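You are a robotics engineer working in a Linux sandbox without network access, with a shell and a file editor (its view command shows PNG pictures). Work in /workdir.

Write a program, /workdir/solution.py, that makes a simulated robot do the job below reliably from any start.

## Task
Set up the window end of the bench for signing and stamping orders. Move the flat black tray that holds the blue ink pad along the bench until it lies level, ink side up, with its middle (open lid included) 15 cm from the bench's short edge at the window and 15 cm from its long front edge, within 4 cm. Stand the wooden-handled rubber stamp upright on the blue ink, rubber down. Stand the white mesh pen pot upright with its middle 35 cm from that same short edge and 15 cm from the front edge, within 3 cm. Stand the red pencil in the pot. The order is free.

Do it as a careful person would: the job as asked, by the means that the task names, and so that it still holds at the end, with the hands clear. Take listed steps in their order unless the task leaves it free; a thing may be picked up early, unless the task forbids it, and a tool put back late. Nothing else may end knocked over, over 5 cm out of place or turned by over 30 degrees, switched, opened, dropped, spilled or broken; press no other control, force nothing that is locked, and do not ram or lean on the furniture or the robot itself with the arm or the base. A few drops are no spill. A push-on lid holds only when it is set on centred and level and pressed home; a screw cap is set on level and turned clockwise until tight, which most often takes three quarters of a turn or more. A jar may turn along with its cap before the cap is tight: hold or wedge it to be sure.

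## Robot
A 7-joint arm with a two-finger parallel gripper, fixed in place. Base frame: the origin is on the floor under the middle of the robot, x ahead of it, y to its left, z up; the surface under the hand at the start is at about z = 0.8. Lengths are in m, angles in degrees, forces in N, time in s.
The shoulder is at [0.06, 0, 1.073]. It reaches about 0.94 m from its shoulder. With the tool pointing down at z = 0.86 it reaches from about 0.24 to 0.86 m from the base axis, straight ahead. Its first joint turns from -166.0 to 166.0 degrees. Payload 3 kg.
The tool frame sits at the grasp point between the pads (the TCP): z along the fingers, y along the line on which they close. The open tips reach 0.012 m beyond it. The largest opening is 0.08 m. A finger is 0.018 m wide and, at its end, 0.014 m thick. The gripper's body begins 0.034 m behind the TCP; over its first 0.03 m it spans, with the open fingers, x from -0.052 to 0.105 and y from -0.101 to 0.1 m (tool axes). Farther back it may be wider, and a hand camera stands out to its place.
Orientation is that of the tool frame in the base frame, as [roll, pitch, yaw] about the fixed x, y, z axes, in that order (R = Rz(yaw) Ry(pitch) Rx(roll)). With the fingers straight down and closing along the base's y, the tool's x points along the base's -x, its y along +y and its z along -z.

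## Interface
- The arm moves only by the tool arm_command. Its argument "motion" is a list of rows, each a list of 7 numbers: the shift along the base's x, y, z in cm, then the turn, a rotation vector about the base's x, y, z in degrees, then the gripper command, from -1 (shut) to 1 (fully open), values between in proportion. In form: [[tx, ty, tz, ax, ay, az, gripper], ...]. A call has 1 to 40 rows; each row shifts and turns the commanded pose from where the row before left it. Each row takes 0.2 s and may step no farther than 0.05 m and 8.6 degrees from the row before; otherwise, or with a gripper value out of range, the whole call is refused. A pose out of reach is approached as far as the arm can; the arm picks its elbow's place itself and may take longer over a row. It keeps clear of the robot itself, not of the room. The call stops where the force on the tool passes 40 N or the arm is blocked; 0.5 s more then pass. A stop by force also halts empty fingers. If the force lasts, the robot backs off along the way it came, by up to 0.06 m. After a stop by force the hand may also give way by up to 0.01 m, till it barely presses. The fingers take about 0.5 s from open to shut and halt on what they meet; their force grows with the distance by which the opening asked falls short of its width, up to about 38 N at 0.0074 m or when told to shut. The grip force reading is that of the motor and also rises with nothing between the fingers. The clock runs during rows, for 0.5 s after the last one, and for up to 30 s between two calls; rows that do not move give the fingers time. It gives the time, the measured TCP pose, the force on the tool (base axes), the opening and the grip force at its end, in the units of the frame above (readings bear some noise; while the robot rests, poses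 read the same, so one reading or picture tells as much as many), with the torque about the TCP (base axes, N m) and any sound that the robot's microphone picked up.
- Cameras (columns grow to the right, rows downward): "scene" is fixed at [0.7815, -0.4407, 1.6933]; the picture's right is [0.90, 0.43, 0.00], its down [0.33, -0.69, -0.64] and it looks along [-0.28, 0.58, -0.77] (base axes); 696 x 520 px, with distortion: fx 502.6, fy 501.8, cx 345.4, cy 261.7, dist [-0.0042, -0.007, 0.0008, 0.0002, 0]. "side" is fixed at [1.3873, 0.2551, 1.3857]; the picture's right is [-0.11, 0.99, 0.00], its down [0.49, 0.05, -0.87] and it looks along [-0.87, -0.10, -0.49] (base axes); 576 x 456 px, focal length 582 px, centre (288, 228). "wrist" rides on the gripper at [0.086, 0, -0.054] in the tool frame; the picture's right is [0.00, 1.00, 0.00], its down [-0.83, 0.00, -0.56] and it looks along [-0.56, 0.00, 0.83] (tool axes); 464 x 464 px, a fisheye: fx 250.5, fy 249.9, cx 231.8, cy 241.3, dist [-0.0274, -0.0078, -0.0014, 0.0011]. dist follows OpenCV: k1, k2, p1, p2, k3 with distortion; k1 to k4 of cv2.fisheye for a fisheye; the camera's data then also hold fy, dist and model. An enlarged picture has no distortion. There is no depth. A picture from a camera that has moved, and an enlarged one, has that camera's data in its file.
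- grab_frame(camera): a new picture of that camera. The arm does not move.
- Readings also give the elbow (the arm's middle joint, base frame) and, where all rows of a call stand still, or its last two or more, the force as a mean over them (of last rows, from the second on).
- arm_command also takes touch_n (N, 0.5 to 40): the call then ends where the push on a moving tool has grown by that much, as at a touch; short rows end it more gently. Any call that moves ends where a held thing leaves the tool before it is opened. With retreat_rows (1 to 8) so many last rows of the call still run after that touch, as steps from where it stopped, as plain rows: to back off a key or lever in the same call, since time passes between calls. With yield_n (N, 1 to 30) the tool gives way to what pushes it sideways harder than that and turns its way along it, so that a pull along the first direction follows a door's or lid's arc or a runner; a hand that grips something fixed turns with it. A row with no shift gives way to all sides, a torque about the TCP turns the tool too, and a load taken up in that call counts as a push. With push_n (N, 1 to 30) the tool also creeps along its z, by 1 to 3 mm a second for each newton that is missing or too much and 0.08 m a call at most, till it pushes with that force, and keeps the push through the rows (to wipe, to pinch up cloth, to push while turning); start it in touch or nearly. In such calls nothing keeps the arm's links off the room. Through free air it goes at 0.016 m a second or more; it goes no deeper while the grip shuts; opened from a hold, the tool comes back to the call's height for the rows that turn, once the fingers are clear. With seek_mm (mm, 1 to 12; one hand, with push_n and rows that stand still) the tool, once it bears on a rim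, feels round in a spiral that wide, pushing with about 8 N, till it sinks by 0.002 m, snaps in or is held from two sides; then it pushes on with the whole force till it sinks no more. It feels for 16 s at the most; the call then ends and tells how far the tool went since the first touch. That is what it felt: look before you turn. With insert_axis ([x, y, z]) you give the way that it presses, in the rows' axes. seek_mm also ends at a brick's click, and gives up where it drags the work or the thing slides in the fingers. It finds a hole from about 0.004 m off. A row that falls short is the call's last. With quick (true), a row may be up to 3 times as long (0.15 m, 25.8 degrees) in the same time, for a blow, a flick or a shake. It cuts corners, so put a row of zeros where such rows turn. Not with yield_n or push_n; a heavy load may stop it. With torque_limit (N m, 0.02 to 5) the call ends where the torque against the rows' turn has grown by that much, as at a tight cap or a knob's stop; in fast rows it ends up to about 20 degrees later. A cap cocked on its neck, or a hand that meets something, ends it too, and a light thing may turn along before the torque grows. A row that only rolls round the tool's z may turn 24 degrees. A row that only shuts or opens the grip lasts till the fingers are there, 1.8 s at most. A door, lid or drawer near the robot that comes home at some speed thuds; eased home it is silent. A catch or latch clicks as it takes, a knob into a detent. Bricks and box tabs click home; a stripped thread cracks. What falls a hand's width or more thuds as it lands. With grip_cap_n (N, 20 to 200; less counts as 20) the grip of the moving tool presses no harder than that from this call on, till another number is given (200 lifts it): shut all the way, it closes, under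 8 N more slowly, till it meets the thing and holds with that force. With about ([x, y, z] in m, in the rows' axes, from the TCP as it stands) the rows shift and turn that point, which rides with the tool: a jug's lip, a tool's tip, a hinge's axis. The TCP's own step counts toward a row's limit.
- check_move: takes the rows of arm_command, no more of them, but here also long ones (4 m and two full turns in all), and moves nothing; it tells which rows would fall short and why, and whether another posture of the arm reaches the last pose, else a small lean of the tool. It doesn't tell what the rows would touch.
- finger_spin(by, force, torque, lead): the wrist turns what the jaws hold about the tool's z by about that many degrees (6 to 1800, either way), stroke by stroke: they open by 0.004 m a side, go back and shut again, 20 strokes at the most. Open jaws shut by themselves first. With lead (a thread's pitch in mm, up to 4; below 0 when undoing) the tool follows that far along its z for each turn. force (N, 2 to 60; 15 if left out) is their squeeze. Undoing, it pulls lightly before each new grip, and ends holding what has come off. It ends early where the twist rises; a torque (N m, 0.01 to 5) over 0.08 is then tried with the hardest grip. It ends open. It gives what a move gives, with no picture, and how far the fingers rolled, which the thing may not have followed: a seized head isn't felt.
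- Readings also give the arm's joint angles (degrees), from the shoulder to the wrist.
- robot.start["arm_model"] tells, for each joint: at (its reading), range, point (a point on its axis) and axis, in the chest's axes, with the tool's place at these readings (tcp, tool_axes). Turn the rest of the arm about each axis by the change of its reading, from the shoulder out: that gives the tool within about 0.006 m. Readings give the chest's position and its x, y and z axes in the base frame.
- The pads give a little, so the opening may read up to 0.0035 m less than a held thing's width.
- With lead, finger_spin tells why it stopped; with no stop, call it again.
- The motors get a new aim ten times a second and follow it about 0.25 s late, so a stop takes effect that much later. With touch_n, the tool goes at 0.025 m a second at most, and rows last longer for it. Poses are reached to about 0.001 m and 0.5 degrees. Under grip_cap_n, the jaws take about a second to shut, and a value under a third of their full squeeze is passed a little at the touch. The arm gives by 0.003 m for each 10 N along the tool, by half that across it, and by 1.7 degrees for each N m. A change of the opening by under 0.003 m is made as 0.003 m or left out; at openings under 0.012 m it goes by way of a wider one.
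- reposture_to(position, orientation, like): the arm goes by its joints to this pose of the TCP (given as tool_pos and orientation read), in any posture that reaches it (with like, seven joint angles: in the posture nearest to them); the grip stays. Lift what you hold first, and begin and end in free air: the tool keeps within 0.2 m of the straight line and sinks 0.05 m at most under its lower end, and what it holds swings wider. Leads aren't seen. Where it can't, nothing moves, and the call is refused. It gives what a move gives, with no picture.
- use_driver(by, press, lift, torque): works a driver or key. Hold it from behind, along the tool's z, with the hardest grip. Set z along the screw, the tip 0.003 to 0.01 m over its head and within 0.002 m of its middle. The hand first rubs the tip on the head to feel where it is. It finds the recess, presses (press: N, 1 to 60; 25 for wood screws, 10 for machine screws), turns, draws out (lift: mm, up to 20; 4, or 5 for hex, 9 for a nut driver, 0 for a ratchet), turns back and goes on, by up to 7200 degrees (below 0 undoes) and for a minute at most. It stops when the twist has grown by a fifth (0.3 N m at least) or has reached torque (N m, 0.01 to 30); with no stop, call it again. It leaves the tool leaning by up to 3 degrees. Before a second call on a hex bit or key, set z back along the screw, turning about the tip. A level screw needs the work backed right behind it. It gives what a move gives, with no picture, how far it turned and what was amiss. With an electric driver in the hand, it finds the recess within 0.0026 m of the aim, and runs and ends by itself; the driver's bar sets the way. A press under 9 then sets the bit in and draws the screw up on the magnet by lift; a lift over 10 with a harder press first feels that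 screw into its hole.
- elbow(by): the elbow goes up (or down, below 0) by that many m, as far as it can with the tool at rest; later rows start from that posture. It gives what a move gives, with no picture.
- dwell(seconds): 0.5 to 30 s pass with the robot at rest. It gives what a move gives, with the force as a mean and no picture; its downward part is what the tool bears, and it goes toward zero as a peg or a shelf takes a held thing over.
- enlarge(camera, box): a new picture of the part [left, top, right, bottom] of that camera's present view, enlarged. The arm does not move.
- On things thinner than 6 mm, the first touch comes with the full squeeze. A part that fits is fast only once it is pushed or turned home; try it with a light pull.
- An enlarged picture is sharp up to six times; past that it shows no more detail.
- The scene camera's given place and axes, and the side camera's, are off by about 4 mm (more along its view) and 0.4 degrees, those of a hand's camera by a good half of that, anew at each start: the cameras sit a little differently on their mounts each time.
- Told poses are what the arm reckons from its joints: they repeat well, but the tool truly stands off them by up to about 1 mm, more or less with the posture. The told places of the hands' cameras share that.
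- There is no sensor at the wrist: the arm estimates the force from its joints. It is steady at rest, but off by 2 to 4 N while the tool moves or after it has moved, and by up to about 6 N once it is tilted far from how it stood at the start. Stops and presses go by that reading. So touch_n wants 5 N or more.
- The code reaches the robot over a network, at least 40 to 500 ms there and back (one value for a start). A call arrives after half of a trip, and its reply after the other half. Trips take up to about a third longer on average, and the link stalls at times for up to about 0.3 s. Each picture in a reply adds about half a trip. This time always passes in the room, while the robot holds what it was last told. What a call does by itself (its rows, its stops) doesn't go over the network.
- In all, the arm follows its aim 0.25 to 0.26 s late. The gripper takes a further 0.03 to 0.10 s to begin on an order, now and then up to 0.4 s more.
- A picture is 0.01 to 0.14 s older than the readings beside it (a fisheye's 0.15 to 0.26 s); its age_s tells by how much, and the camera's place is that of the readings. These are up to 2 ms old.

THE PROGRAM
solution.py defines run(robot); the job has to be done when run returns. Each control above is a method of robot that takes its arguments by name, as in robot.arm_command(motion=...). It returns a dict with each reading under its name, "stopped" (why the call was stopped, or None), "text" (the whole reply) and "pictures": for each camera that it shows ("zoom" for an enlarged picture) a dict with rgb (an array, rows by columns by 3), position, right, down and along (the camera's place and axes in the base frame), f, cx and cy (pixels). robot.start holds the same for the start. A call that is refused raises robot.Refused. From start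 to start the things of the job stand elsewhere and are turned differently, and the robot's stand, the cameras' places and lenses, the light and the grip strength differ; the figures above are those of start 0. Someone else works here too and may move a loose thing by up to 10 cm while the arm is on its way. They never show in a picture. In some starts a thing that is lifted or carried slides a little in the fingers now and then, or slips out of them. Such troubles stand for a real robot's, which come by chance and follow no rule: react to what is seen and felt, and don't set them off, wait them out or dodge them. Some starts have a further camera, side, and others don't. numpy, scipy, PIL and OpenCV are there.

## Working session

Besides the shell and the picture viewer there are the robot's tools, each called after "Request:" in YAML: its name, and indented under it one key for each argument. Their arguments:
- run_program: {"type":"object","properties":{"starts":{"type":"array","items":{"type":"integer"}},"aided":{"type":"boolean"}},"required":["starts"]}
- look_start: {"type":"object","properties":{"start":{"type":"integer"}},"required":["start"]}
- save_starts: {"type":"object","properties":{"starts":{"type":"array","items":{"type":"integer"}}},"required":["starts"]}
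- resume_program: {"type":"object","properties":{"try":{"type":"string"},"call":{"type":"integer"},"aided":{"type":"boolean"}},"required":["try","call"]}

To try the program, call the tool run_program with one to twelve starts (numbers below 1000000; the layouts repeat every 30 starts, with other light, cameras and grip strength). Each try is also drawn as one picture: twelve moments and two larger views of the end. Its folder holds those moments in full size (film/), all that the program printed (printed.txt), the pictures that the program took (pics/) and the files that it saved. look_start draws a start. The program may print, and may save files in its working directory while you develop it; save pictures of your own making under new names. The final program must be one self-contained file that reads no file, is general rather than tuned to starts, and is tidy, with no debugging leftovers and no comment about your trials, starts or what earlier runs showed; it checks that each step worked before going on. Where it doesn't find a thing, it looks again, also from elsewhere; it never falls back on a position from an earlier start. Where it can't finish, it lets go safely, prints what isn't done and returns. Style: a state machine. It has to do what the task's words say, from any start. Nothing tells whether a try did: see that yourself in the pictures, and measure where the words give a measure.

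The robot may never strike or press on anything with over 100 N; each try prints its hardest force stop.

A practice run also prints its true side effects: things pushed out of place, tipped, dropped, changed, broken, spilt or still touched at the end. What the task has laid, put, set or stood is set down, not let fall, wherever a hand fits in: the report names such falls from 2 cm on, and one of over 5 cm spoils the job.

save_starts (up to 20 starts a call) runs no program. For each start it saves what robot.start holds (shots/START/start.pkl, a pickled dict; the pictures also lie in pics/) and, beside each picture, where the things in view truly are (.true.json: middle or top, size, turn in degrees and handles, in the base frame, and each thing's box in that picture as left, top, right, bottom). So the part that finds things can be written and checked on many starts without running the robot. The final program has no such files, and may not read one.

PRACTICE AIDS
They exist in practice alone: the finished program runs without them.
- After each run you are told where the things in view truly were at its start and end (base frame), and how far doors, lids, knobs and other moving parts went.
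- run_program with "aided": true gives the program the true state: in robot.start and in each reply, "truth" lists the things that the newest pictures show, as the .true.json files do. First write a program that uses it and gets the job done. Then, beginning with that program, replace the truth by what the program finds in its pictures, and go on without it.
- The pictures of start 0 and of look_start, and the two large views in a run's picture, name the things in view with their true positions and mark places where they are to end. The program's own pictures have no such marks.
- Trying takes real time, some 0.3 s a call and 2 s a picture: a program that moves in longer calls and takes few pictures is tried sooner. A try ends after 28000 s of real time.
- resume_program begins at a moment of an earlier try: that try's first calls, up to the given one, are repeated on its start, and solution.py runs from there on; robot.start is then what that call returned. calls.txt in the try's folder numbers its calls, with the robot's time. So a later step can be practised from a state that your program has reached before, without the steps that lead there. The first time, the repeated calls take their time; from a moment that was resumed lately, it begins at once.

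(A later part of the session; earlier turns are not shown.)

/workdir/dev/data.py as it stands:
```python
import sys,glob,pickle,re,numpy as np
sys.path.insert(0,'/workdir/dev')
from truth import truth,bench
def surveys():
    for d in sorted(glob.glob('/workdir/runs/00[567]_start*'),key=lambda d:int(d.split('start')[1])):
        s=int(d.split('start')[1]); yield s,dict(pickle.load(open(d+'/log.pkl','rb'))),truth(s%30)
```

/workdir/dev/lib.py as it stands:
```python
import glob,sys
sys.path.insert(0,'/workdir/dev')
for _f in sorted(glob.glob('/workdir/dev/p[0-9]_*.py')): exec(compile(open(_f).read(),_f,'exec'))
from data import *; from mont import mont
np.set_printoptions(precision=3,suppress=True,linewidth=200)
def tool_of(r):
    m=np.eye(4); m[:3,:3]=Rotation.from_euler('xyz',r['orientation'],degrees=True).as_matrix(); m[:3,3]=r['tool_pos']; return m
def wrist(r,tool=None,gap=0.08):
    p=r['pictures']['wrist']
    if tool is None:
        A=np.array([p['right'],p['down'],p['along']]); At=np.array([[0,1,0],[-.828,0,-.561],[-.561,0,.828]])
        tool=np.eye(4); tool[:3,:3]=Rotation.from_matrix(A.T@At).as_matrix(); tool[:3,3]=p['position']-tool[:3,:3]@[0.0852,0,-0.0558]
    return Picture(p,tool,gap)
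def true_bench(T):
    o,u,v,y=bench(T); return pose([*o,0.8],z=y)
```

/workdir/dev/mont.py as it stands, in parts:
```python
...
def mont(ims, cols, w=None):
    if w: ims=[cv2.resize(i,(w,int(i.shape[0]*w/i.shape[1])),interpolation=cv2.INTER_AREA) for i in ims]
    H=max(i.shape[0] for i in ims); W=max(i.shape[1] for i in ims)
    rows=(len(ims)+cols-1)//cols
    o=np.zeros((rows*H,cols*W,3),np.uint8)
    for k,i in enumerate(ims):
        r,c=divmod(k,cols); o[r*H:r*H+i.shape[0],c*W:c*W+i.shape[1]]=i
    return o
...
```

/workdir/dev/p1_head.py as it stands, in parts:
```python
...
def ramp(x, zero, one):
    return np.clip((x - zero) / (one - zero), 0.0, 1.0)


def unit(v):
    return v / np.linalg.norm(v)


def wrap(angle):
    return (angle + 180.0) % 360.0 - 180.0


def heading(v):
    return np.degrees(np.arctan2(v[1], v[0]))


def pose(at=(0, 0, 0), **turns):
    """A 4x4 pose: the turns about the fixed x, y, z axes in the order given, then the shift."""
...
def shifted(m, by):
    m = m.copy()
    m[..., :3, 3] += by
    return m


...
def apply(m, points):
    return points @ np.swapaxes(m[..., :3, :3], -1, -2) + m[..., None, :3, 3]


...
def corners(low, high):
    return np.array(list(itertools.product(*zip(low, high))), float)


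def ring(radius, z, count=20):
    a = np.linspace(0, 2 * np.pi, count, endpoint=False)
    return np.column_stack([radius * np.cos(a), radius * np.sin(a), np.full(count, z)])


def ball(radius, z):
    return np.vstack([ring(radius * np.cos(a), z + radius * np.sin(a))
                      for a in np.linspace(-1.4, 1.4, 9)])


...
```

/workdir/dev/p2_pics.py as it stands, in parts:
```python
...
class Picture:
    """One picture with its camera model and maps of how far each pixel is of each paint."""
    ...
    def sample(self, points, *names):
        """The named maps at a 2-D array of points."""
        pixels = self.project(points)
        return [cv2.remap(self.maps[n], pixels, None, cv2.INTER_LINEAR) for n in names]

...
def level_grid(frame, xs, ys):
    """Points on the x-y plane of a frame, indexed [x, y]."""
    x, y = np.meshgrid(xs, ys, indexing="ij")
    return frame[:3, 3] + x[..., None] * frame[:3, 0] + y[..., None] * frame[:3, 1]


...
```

View /workdir/dev/m1.png

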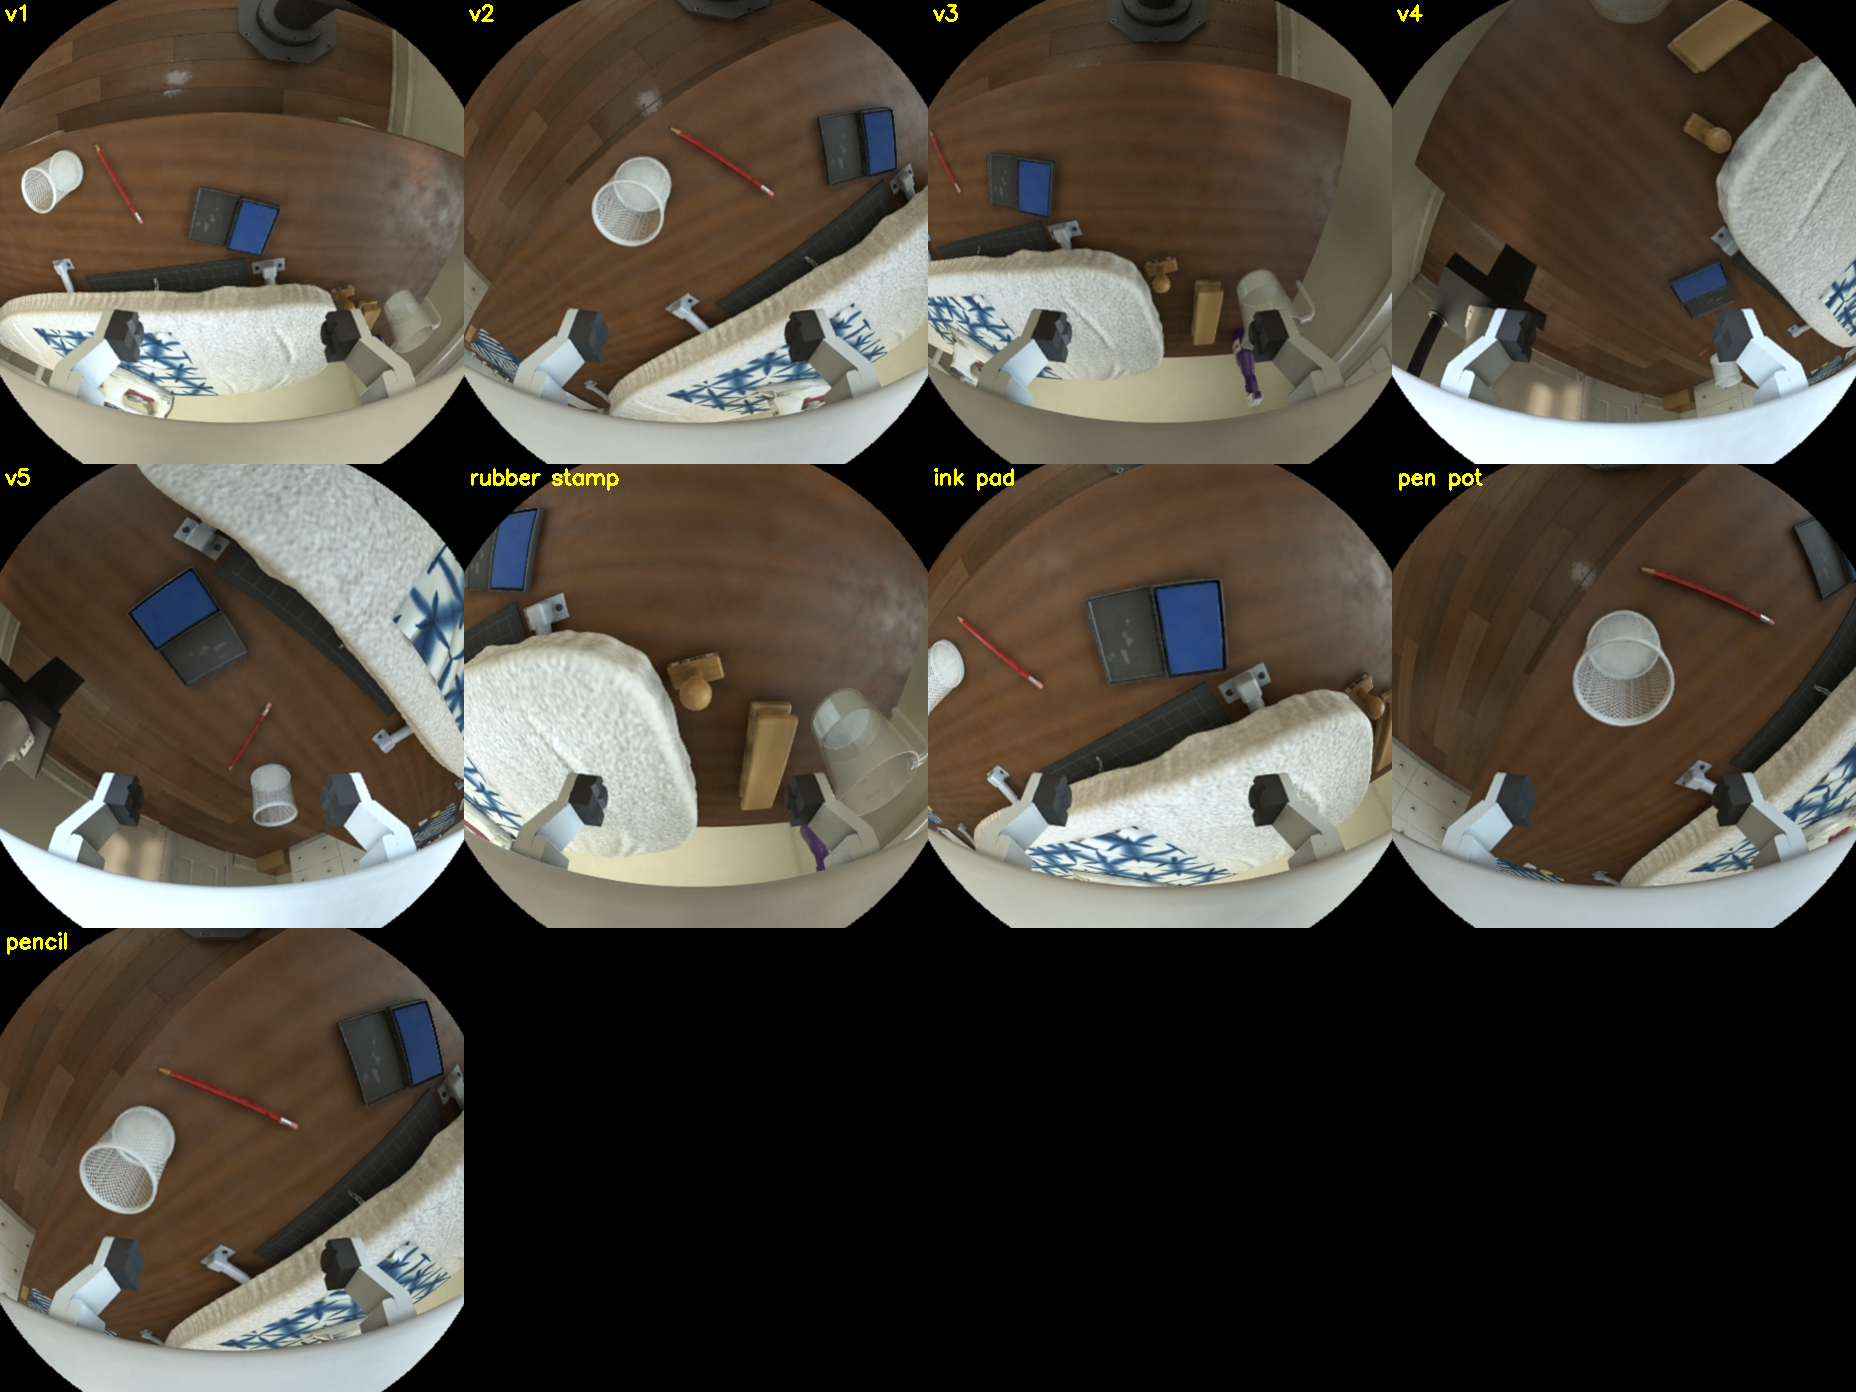

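View /workdir/start0/pics/000_scene.png

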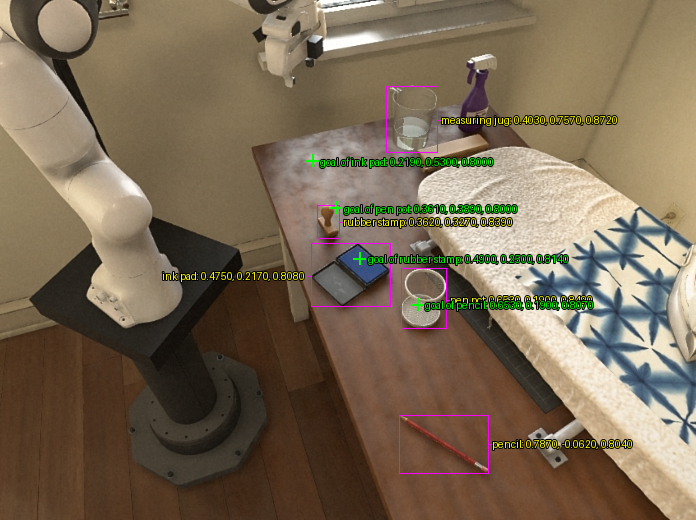

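```bash
cd /workdir/dev; cat > t5.py <<'E'
from lib import *
for s,L,T in surveys():
    if s>=30: continue
    S=L['start']; B=true_bench(T); Bi=np.linalg.inv(B); t=Bi@tool_of(S)
    o=f"{s:2d} hand {t[:3,3]} hd {heading(t[:,0]):5.0f} j {np.array(S['joint angles']).round(0)}"
    for k in ['rubber stamp','ink pad','pen pot','pencil']:
        c=apply(Bi,np.array([T[k]['centre']]))[0]; o+=f" | {c[0]:.2f} {c[1]:.2f} {wrap(T[k]['yaw']-heading(B[:,0])):4.0f}"
    print(o)
E
python t5.py
cat > t6.py <<'E'
from lib import *
import sys
ims=[]
for s,L,T in surveys():
    if s not in eval(sys.argv[1]): continue
    r=L[sys.argv[2]]; P=wrist(r) if len(sys.argv)<4 else Picture(r['pictures'][sys.argv[3]])
    ims.append(r['pictures']['wrist' if len(sys.argv)<4 else sys.argv[3]]['rgb'][:,:,::-1])
    g=lambda *n: np.uint8(255*np.dstack([P.maps[k] for k in n]))
    ims+= [g('blue','tan','red'),g('white','white','grey'),g('bare','bare','open')]
cv2.imwrite('m1.png',mont(ims,4,400))
E
python t6.py [4,7,13,62] v1
```

```text
 0 hand [0.192 0.117 0.314] hd  -135 j [ 71.  -9.   0. 122.   0.  66.  71.] | 0.39 0.11 -173 | 0.55 0.11 -158 | 0.70 0.22   10 | 0.97 0.13 -144
 1 hand [ 0.903 -0.178  0.365] hd  -135 j [ -4. -14. -14. 119.  -3.  74. -17.] | 0.43 0.08   32 | 0.60 0.13   68 | 0.78 0.06  -32 | 0.97 0.04 -165
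 2 hand [0.318 0.03  0.32 ] hd  -135 j [ 62. -12.   0. 125.   0.  67.  62.] | 0.39 0.07  -74 | 0.52 0.15   -6 | 0.70 0.07 -159 | 1.01 0.22  -76
 3 hand [ 0.786 -0.27   0.348] hd  -135 j [-25. -30.  -2. 137.  -1.  73. -27.] | 0.46 0.13  102 | 0.59 0.06  -94 | 0.92 0.08 -174 | 1.04 0.17  170
 4 hand [0.634 0.021 0.353] hd   -90 j [ 12. -22. -40. 123. -14.  74. -22.] | 0.36 0.38   17 | 0.62 0.19 -105 | 0.93 0.07   63 | 0.82 0.11  -68
 5 hand [ 0.542 -0.085  0.332] hd  -135 j [ 12. -38.   2. 145.   1.  73.  14.] | 0.30 0.24  -26 | 0.59 0.13 -180 | 0.72 0.12   85 | 0.84 0.10 -109
 6 hand [0.368 0.101 0.391] hd  -135 j [ 42. -13.   2. 116.   0.  78.  44.] | 0.27 0.18   86 | 0.48 0.12   49 | 0.69 0.17   75 | 0.80 0.06  167
 7 hand [ 0.384 -0.024  0.321] hd  -135 j [ 50. -25.  -0. 137.  -0.  68.  49.] | 0.39 0.27   42 | 0.54 0.12   23 | 0.71 0.10   -6 | 0.92 0.13  112
 8 hand [0.364 0.004 0.357] hd  -135 j [ 82. -30. -19. 134. -10.  75.  68.] | 0.65 0.23 -124 | 0.54 0.07  176 | 0.93 0.19  175 | 1.04 0.18  -82
 9 hand [ 0.651 -0.069  0.378] hd  -135 j [  0. -24.   2. 127.   1.  76.   2.] | 0.27 0.27    2 | 0.55 0.09  -22 | 0.73 0.09  -11 | 0.84 0.07 -105
10 hand [0.404 0.104 0.325] hd  -135 j [ 46. -20.   0. 132.   0.  68.  46.] | 0.42 0.27   47 | 0.57 0.08  125 | 0.83 0.21 -178 | 0.89 0.08  -56
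11 hand [ 0.788 -0.238  0.357] hd  -135 j [-16. -24.  -1. 131.  -0.  73. -17.] | 0.53 0.03  -75 | 0.71 0.07  103 | 0.91 0.06 -104 | 0.95 0.18 -172
12 hand [ 0.457 -0.006  0.402] hd  -135 j [ 27. -30.   3. 129.   2.  81.  30.] | 0.45 0.06  -45 | 0.51 0.18   99 | 0.75 0.07   51 | 0.90 0.13  139
13 hand [ 0.536 -0.114  0.389] hd  -135 j [ 25. -42.   5. 139.   4.  83.  28.] | 0.44 0.16 -141 | 0.58 0.07 -161 | 0.71 0.22  177 | 1.08 0.20  121
14 hand [0.243 0.115 0.316] hd  -135 j [ 62.  -5.   2. 117.   0.  67.  64.] | 0.42 0.26 -169 | 0.61 0.06   66 | 0.87 0.14   23 | 0.97 0.09 -107
15 hand [ 0.462 -0.027  0.378] hd  -135 j [ 36. -27.   2. 130.   1.  77.  37.] | 0.44 0.17  -59 | 0.66 0.06    0 | 0.97 0.14   92 | 0.98 0.07   12
16 hand [ 0.51  -0.076  0.388] hd  -135 j [ 22. -43.   4. 140.   2.  83.  25.] | 0.31 0.28  -33 | 0.62 0.15    9 | 0.75 0.13   79 | 0.92 0.12    9
17 hand [ 0.791 -0.115  0.407] hd  -135 j [ -7. -17.  -2. 117.  -1.  80.  -9.] | 0.61 0.05  134 | 0.75 0.06   -8 | 0.74 0.20    0 | 0.99 0.25   -5
18 hand [ 0.746 -0.176  0.322] hd  -135 j [ -7. -37.  -1. 146.  -1.  71.  -8.] | 0.38 0.30 -176 | 0.53 0.10   42 | 0.71 0.12  123 | 0.87 0.10  143
19 hand [0.533 0.056 0.415] hd  -135 j [ 24. -27.   3. 125.   1.  82.  27.] | 0.36 0.24  -13 | 0.52 0.17  -80 | 0.83 0.05  169 | 1.05 0.12 -176
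```

View /workdir/dev/m1.png

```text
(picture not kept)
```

```bash
cd /workdir/dev; cat > p3_things.py <<'E'


# ---------------------------------------------------------------- the four things

INK = np.array([0.0, -0.036, 0.014])                   # the ink's middle in the tray's frame
POT_RADIUS, POT_HEIGHT = 0.04, 0.098
KNOB_RADIUS, KNOB_Z = 0.0155, 0.0625
PENCIL_HALF = 0.086


def rod(start, end, radius, end_radius=None):
    """A round piece of the pencil, along x."""
    points = np.vstack([ring(radius, start, 8), ring(end_radius or radius, end, 8)])
    return points[:, [2, 0, 1]]


# parts: convex pieces with their paint, the first paint being the one to look for.
# anchor and blob: the middle and the width of the patch of that paint.
# rests: the ways in which the thing can rest on a level top, each with the yaws to try.
Shape = namedtuple("Shape", "parts anchor blob size rests")
SHAPES = {
    "tray": Shape(
        [("blue", corners((-0.048, -0.065, 0.014), (0.048, -0.007, 0.014))),
         ("grey", corners((-0.055, -0.072, 0), (0.055, 0, 0.016))),
         ("grey", corners((-0.055, 0, 0), (0.055, 0.072, 0.009)))],
        INK, 0.022, 0.125, [(pose(), range(0, 360, 15))]),
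    "stamp": Shape(
        [("tan", corners((-0.031, -0.016, 0.002), (0.031, 0.016, 0.019))),
         ("tan", np.vstack([ring(0.011, 0.019), ring(0.0075, 0.033)])),
         ("tan", np.vstack([ring(0.0075, 0.033), ring(0.010, 0.051)])),
         ("tan", ball(KNOB_RADIUS, KNOB_Z))],
        np.array([0, 0, 0.03]), 0.013, 0.05,
        [(pose(), range(0, 180, 15)), (pose((0, 0, 0.016), x=90), range(0, 360, 15))]),
    "pot": Shape(
        [("white", np.vstack([ring(POT_RADIUS, 0), ring(POT_RADIUS, POT_HEIGHT)]))],
        np.array([0, 0, POT_HEIGHT / 2]), 0.03, 0.07,
        [(pose(), [0]), (pose((0, 0, POT_RADIUS), x=90), range(0, 180, 15))]),
    "pencil": Shape(
        [("red", rod(-0.061, 0.072, 0.0037)), ("white", rod(-0.074, -0.061, 0.004)),
         (None, rod(-PENCIL_HALF, -0.074, 0.0036)), (None, rod(0.072, PENCIL_HALF, 0.0037, 0.001))],
        np.array([0.005, 0, 0]), 0.035, 0.095, [(pose((0, 0, 0.004)), range(0, 360, 6))]),
}
Sighting = namedtuple("Sighting", "score pose")


class Closeup:
    """A small undistorted part of a picture, against which poses of one thing are scored."""

    def __init__(self, picture, shape, centre, most_pixels=128):
        self.shape, self.origin = shape, picture.origin
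        distance = np.linalg.norm(centre - picture.origin)
        along = (centre - picture.origin) / distance
        right = unit(np.cross(picture.axes[1], along))
        self.axes = np.array([right, np.cross(along, right), along])
        half = (shape.size + 0.025) / distance
        self.size = int(np.clip(2 * half * picture.focal[0], 32, most_pixels))
        self.focal = self.size / (2 * half)
        span = (np.arange(2 * self.size) + 0.5) / (2 * self.focal) - half
        x, y = np.meshgrid(span, span)
        points = self.origin + np.dstack([x, y, np.ones_like(x)]) @ self.axes
        paints = list(dict.fromkeys(paint for paint, _ in shape.parts if paint))
        log, self.open, *maps = [cv2.resize(m, (self.size,) * 2, interpolation=cv2.INTER_AREA)
                                 for m in picture.sample(points, "log", "open", *paints)]
        self.open = cv2.erode(self.open, np.ones((5, 5)))
        self.paints = dict(zip(paints, maps))
        gx, gy = self._slopes(log)
        self.edges = ((gx + 1j * gy) ** 2).sum(-1) / ((gx * gx + gy * gy).sum(-1) + 0.03 ** 2)
        self.margin = max(2, round(0.008 / distance * self.focal))

    @staticmethod
    def _slopes(image):
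        return [cv2.Sobel(image, cv2.CV_32F, dx, 1 - dx, scale=1 / 8) for dx in (1, 0)]

    def _draw(self, thing):
        masks = {}
        for paint, points in self.shape.parts:
            local = (apply(thing, points) - self.origin) @ self.axes.T
            pixels = 3 * (local[:, :2] / np.maximum(local[:, 2:], 0.01) * self.focal
                          + self.size / 2) - 0.5
            mask = masks.setdefault(paint, np.zeros((3 * self.size,) * 2, np.uint8))
            cv2.fillConvexPoly(mask, cv2.convexHull(np.int32(pixels * 16)), 255, shift=4)
        return {paint: np.float32(cv2.resize(mask, (self.size,) * 2, interpolation=cv2.INTER_AREA))
                / 255 for paint, mask in masks.items()}

    def scores(self, thing):
        """How well the paint fills the outline, how well edges follow it, how much is in view."""
        masks = self._draw(thing)
        fills, weights = [], []
        for paint, seen in self.paints.items():
            mask = masks[paint]
            band = np.minimum(8 * cv2.blur(mask, (2 * self.margin + 1,) * 2), 1) * self.open
            band /= band.sum() + 1e-6
            a, b = mask - (mask * band).sum(), seen - (seen * band).sum()
            spread = ((a * a * band).sum() + 1e-6) * ((b * b * band).sum() + 0.04 ** 2)
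            fills.append((a * b * band).sum() / np.sqrt(spread))
            weights.append(0.25 if weights else 1.0)
        gx, gy = self._slopes(cv2.GaussianBlur(sum(masks.values()), (3, 3), 0))
        on = (gx != 0) | (gy != 0)
        slope = gx[on] + 1j * gy[on]
        length, in_view = np.abs(slope), self.open[on]
        follow = (self.edges[on] * slope.conj() ** 2).real / length
        return (np.average(fills, weights=weights),
                (follow * in_view).sum() / ((length * in_view).sum() + 1e-6),
                (length * in_view).sum() / (length.sum() + 1e-6))

    def score(self, thing):
        fill, follow, in_view = self.scores(thing)
        return (fill + follow) / 2 * ramp(in_view, 0.2, 0.6)


def refine(score, place, steps, tries=120):
    """The best pose among place(change), searched from no change with the given first steps."""
    simplex = np.vstack([np.zeros(len(steps)), np.eye(len(steps))])
    result = optimize.minimize(lambda x: -score(place(x * steps)), simplex[0], method="Nelder-Mead",
                               options=dict(initial_simplex=simplex, xatol=0.05, fatol=0.002,
                                            maxfev=tries))
    return Sighting(-result.fun, place(result.x * steps))


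def blobs(picture, shape, z, near, radius, count):
    """The places at a height where a thing's paint stands out most."""
    step = 0.004
    span = np.arange(-radius - 0.1, radius + 0.1, step)
    grid = level_grid(pose([near[0], near[1], z]), span, span)
    paint, seen = picture.sample(grid, shape.parts[0][0], "open")
    inner, outer = [cv2.GaussianBlur(paint * seen, (0, 0), k * shape.blob / step)
                    / (cv2.GaussianBlur(seen, (0, 0), k * shape.blob / step) + 0.1) for k in (1, 2)]
    contrast = (inner - outer) * seen
    peaks = (contrast >= cv2.dilate(contrast, np.ones((9, 9)))) & (contrast > 0.008)
    peaks &= np.linalg.norm(grid[..., :2] - near[:2], axis=-1) < radius
    return grid[peaks][np.argsort(-contrast[peaks])[:count]]


def sightings(picture, name, near, radius, rest=0, floor=BENCH_Z, count=4):
    """Poses of a thing, resting in one way, that fit a picture near a place; the best first."""
    shape = SHAPES[name]
    lie, yaws = shape.rests[rest]
    anchor = apply(lie, shape.anchor[None])[0]
    lie = shifted(lie, -anchor)
    found = []
    for centre in blobs(picture, shape, floor + anchor[2], near, radius, count):
        closeup = Closeup(picture, shape, centre)
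        yaw = max(yaws, key=lambda a: closeup.score(pose(centre, z=a) @ lie))
        turning = len(yaws) > 1

        def place(change):
            return pose(centre + [*change[:2], 0], z=yaw + turning * change[2]) @ lie

        found.append(refine(closeup.score, place, np.array([0.005, 0.005, 4])))
    return sorted(found, key=lambda s: -s.score)
E
cat > t7.py <<'E'
from lib import *
import time,sys,pickle
NM={'tray':'ink pad','stamp':'rubber stamp','pot':'pen pot','pencil':'pencil'}
def true_pose(T,n):
    t=T[NM[n]]; return pose([*t['centre'][:2],0.804 if n=='pencil' else 0.8],z=t['yaw'])
if __name__=='__main__':
  rec=[]; t0=time.time(); n_=0
  for s,L,T in surveys():
    if s not in eval(sys.argv[1]): continue
    B=true_bench(T); mid=apply(B,np.array([[0.65,0.15,0]]))[0]
    for v,r in L.items():
      for cam in r['pictures']:
        P=wrist(r) if cam=='wrist' else Picture(r['pictures'][cam])
        for n in sys.argv[2].split(','):
            tp=true_pose(T,n); c=apply(tp,SHAPES[n].anchor[None])[0]
            vis=P.sample(c[None,None],'open')[0][0,0]
            F=sightings(P,n,mid,0.55); n_+=1
            rec.append(dict(s=s,v=v if cam=='wrist' else cam,n=n,vis=vis,dist=np.linalg.norm(c-P.origin),
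               f=[(f.score,(f.pose[:2,3]-tp[:2,3]),wrap(heading(f.pose[:,0])-heading(tp[:,0])),Closeup(P,SHAPES[n],apply(f.pose,SHAPES[n].anchor[None])[0]).scores(f.pose),apply(np.linalg.inv(B),f.pose[None,:3,3])[0]) for f in F]))
  print('time per call',(time.time()-t0)/n_); pickle.dump(rec,open(f'rec_{sys.argv[3]}.pkl','wb'))
E
cat > t8.py <<'E'
import pickle,numpy as np,sys
np.set_printoptions(precision=2,suppress=True,linewidth=200)
R=sum([pickle.load(open(f'rec_{k}.pkl','rb')) for k in sys.argv[1].split(',')],[])
for n in ['tray','stamp','pot','pencil']:
    for grp,sel in [('near',lambda r:r['dist']<0.36),('mid',lambda r:0.36<=r['dist']<0.55 and r['v'] not in('scene','side')),('far',lambda r:r['dist']>=0.55 and r['v'] not in('scene','side')),('fixed',lambda r:r['v'] in('scene','side'))]:
        rs=[r for r in R if r['n']==n and sel(r)]
        if not rs: continue
        tr=[];fa=[];miss=0;err=[];ang=[];low=[]
        for r in rs:
            tol=0.03 if grp in('far','fixed') else 0.015
            t=[f for f in r['f'] if np.linalg.norm(f[1])<tol]; 
            fa+=[(f[0],r['s'],r['v'],f[4][:2],np.array(f[3])) for f in r['f'] if np.linalg.norm(f[1])>0.04]
            if r['vis']>0.9:
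                if t: tr.append(t[0][0]); err.append(np.linalg.norm(t[0][1])*1000); a=t[0][2]; ang.append(abs((a+90)%180-90) if n=='stamp' else 0 if n=='pot' else abs(a)); low.append((t[0][0],r['s'],r['v'],np.array(t[0][3])))
                else: miss+=1; low.append((0,r['s'],r['v'],0))
        fa.sort(key=lambda f:-f[0]); low.sort(key=lambda f:f[0])
        if tr: print(n,grp,len(tr),'miss',miss,'true',np.percentile(tr,[0,10,50]),'err',np.percentile(err,[50,90,100]),'ang',np.percentile(ang,[50,90,100]),'false',np.array([f[0] for f in fa[:4]]))
        if len(sys.argv)>2 and n in sys.argv[2] and grp in sys.argv[2]:
            for f in fa[:5]: print('   F',round(f[0],2),*f[1:])
            for f in low[:8]: print('   L',round(f[0],2),*f[1:])
E
export OMP_NUM_THREADS=1; (python t7.py "range(0,8)" tray,stamp a & python t7.py "range(0,8)" pot,pencil b; wait); python t8.py a,b
```

```text
time per call 0.1335920530060927
time per call 0.13971497739354768
tray near 29 miss 0 true [0.78 0.83 0.87] err [3.11 5.02 9.95] ang [0.32 0.9  1.1 ] false [0.41 0.41 0.39 0.39]
tray mid 40 miss 0 true [0.61 0.82 0.88] err [2.88 5.58 8.19] ang [0.37 0.94 1.36] false [0.55 0.54 0.48 0.46]
tray far 2 miss 0 true [0.88 0.88 0.88] err [4.97 7.01 7.52] ang [0.32 0.51 0.56] false [0.36]
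tray fixed 12 miss 4 true [0.69 0.76 0.88] err [ 6.89 13.83 18.6 ] ang [0.22 0.85 1.68] false [0.65 0.47 0.46 0.44]
stamp near 12 miss 6 true [0.49 0.64 0.76] err [2.13 3.23 5.72] ang [ 1.77  5.41 41.82] false [0.51 0.48 0.47 0.45]
stamp mid 14 miss 10 true [0.36 0.56 0.73] err [2.45 4.41 9.59] ang [ 1.31  6.46 17.8 ] false [0.54 0.52 0.5  0.49]
stamp far 3 miss 1 true [0.39 0.39 0.4 ] err [ 4.68 20.46 24.41] ang [ 3.37 49.39 60.89] false [0.49 0.44 0.39 0.31]
stamp fixed 10 miss 6 true [0.3  0.33 0.49] err [ 8.55 22.89 26.06] ang [13.92 67.29 88.85] false [0.49 0.41 0.39 0.39]
pot near 34 miss 0 true [0.55 0.65 0.79] err [ 3.03  4.46 12.05] ang [0. 0. 0.] false [0.59 0.49 0.48 0.48]
pot mid 28 miss 0 true [0.7  0.76 0.9 ] err [ 4.05  6.32 11.02] ang [0. 0. 0.] false [0.64 0.63 0.59 0.59]
pot far 3 miss 0 true [0.44 0.53 0.89] err [1.23 2.37 2.65] ang [0. 0. 0.] false [0.57 0.44 0.44 0.42]
pot fixed 9 miss 7 true [0.67 0.67 0.89] err [ 9.01 14.84 15.47] ang [0. 0. 0.] false [0.47 0.46 0.44 0.4 ]
pencil near 14 miss 0 true [0.8  0.81 0.84] err [1.7  3.07 3.29] ang [0.2  0.39 0.44] false [0.44 0.26]
pencil mid 27 miss 3 true [0.49 0.64 0.76] err [ 3.43  8.6  12.7 ] ang [  0.34 179.53 179.96] false [0.41 0.33 0.33 0.21]
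pencil far 13 miss 3 true [0.4  0.5  0.62] err [ 5.69 18.54 21.82] ang [  0.79 136.53 179.24] false [0.52 0.47 0.45 0.4 ]
pencil fixed 13 miss 3 true [0.56 0.65 0.78] err [ 7.28 15.62 19.78] ang [  1.16 179.02 179.71] false [0.32 0.32 0.23 0.13]
```

```bash
cd /workdir/dev; python t8.py a stamp,near,mid | grep -A14 -E "^stamp (near|mid)" | grep -E "^stamp|   " | head -32
cat > t9.py <<'E'
from t7 import *
ims=[]
for s,L,T in surveys():
    if s>=20: continue
    for v in sys.argv[1].split(','):
        if v not in L: continue
        r=L[v]; P=wrist(r); tp=true_pose(T,'stamp'); sh=SHAPES['stamp']; c=apply(tp,sh.anchor[None])[0]
        P.maps['rgb']=np.float32(r['pictures']['wrist']['rgb'])
        C=Closeup(P,sh,c); span=(np.arange(128)+.5-64)/128*C.size/C.focal; x,y=np.meshgrid(span,span); pts=C.origin+np.dstack([x,y,x*0+1])@C.axes
        rgb,tan=P.sample(pts,'rgb','tan'); i=np.uint8(np.clip(rgb*1.3,0,255))[:,:,::-1].copy(); cv2.putText(i,f'{s} {C.score(tp):.2f}',(2,12),0,0.4,(0,255,255))
        ims+=[i,np.uint8(np.dstack([tan]*3)*255)]
cv2.imwrite('m1.png',mont(ims,12))
E
python t9.py "rubber stamp,v3"
```

```text
stamp near 12 miss 6 true [0.49 0.64 0.76] err [2.13 3.23 5.72] ang [ 1.77  5.41 41.82] false [0.51 0.48 0.47 0.45]
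   F 0.51 4 v4 [0.26 0.44] [0.58 0.44 1.  ]
   F 0.48 7 v4 [0.25 0.44] [0.56 0.41 1.  ]
   F 0.47 6 v4 [0.25 0.44] [0.54 0.39 1.  ]
   F 0.45 4 rubber stamp [0.66 0.25] [0.59 0.3  0.6 ]
   F 0.43 4 v4 [0.26 0.54] [0.53 0.33 0.61]
   L 0 1 ink pad 0
   L 0 2 ink pad 0
   L 0 3 v5 0
   L 0 4 rubber stamp 0
   L 0 6 ink pad 0
   L 0 7 v4 0
   L 0.49 0 ink pad [0.58 0.41 1.  ]
   L 0.63 3 ink pad [0.72 0.56 1.  ]
stamp mid 14 miss 10 true [0.36 0.56 0.73] err [2.45 4.41 9.59] ang [ 1.31  6.46 17.8 ] false [0.54 0.52 0.5  0.49]
   F 0.54 0 start [0.26 0.44] [0.62 0.47 0.6 ]
   F 0.52 2 v4 [0.26 0.47] [0.57 0.46 1.  ]
   F 0.5 2 pencil [0.71 0.02] [0.46 0.52 0.65]
   F 0.49 1 v4 [0.25 0.44] [0.59 0.39 1.  ]
   F 0.49 3 v4 [0.25 0.44] [0.59 0.38 1.  ]
   L 0 0 v4 0
   L 0 1 v1 0
   L 0 1 v4 0
   L 0 2 start 0
   L 0 2 v1 0
   L 0 3 v1 0
   L 0 3 v4 0
   L 0 5 v3 0
stamp far 3 miss 1 true [0.39 0.39 0.4 ] err [ 4.68 20.46 24.41] ang [ 3.37 49.39 60.89] false [0.49 0.44 0.39 0.31]
```

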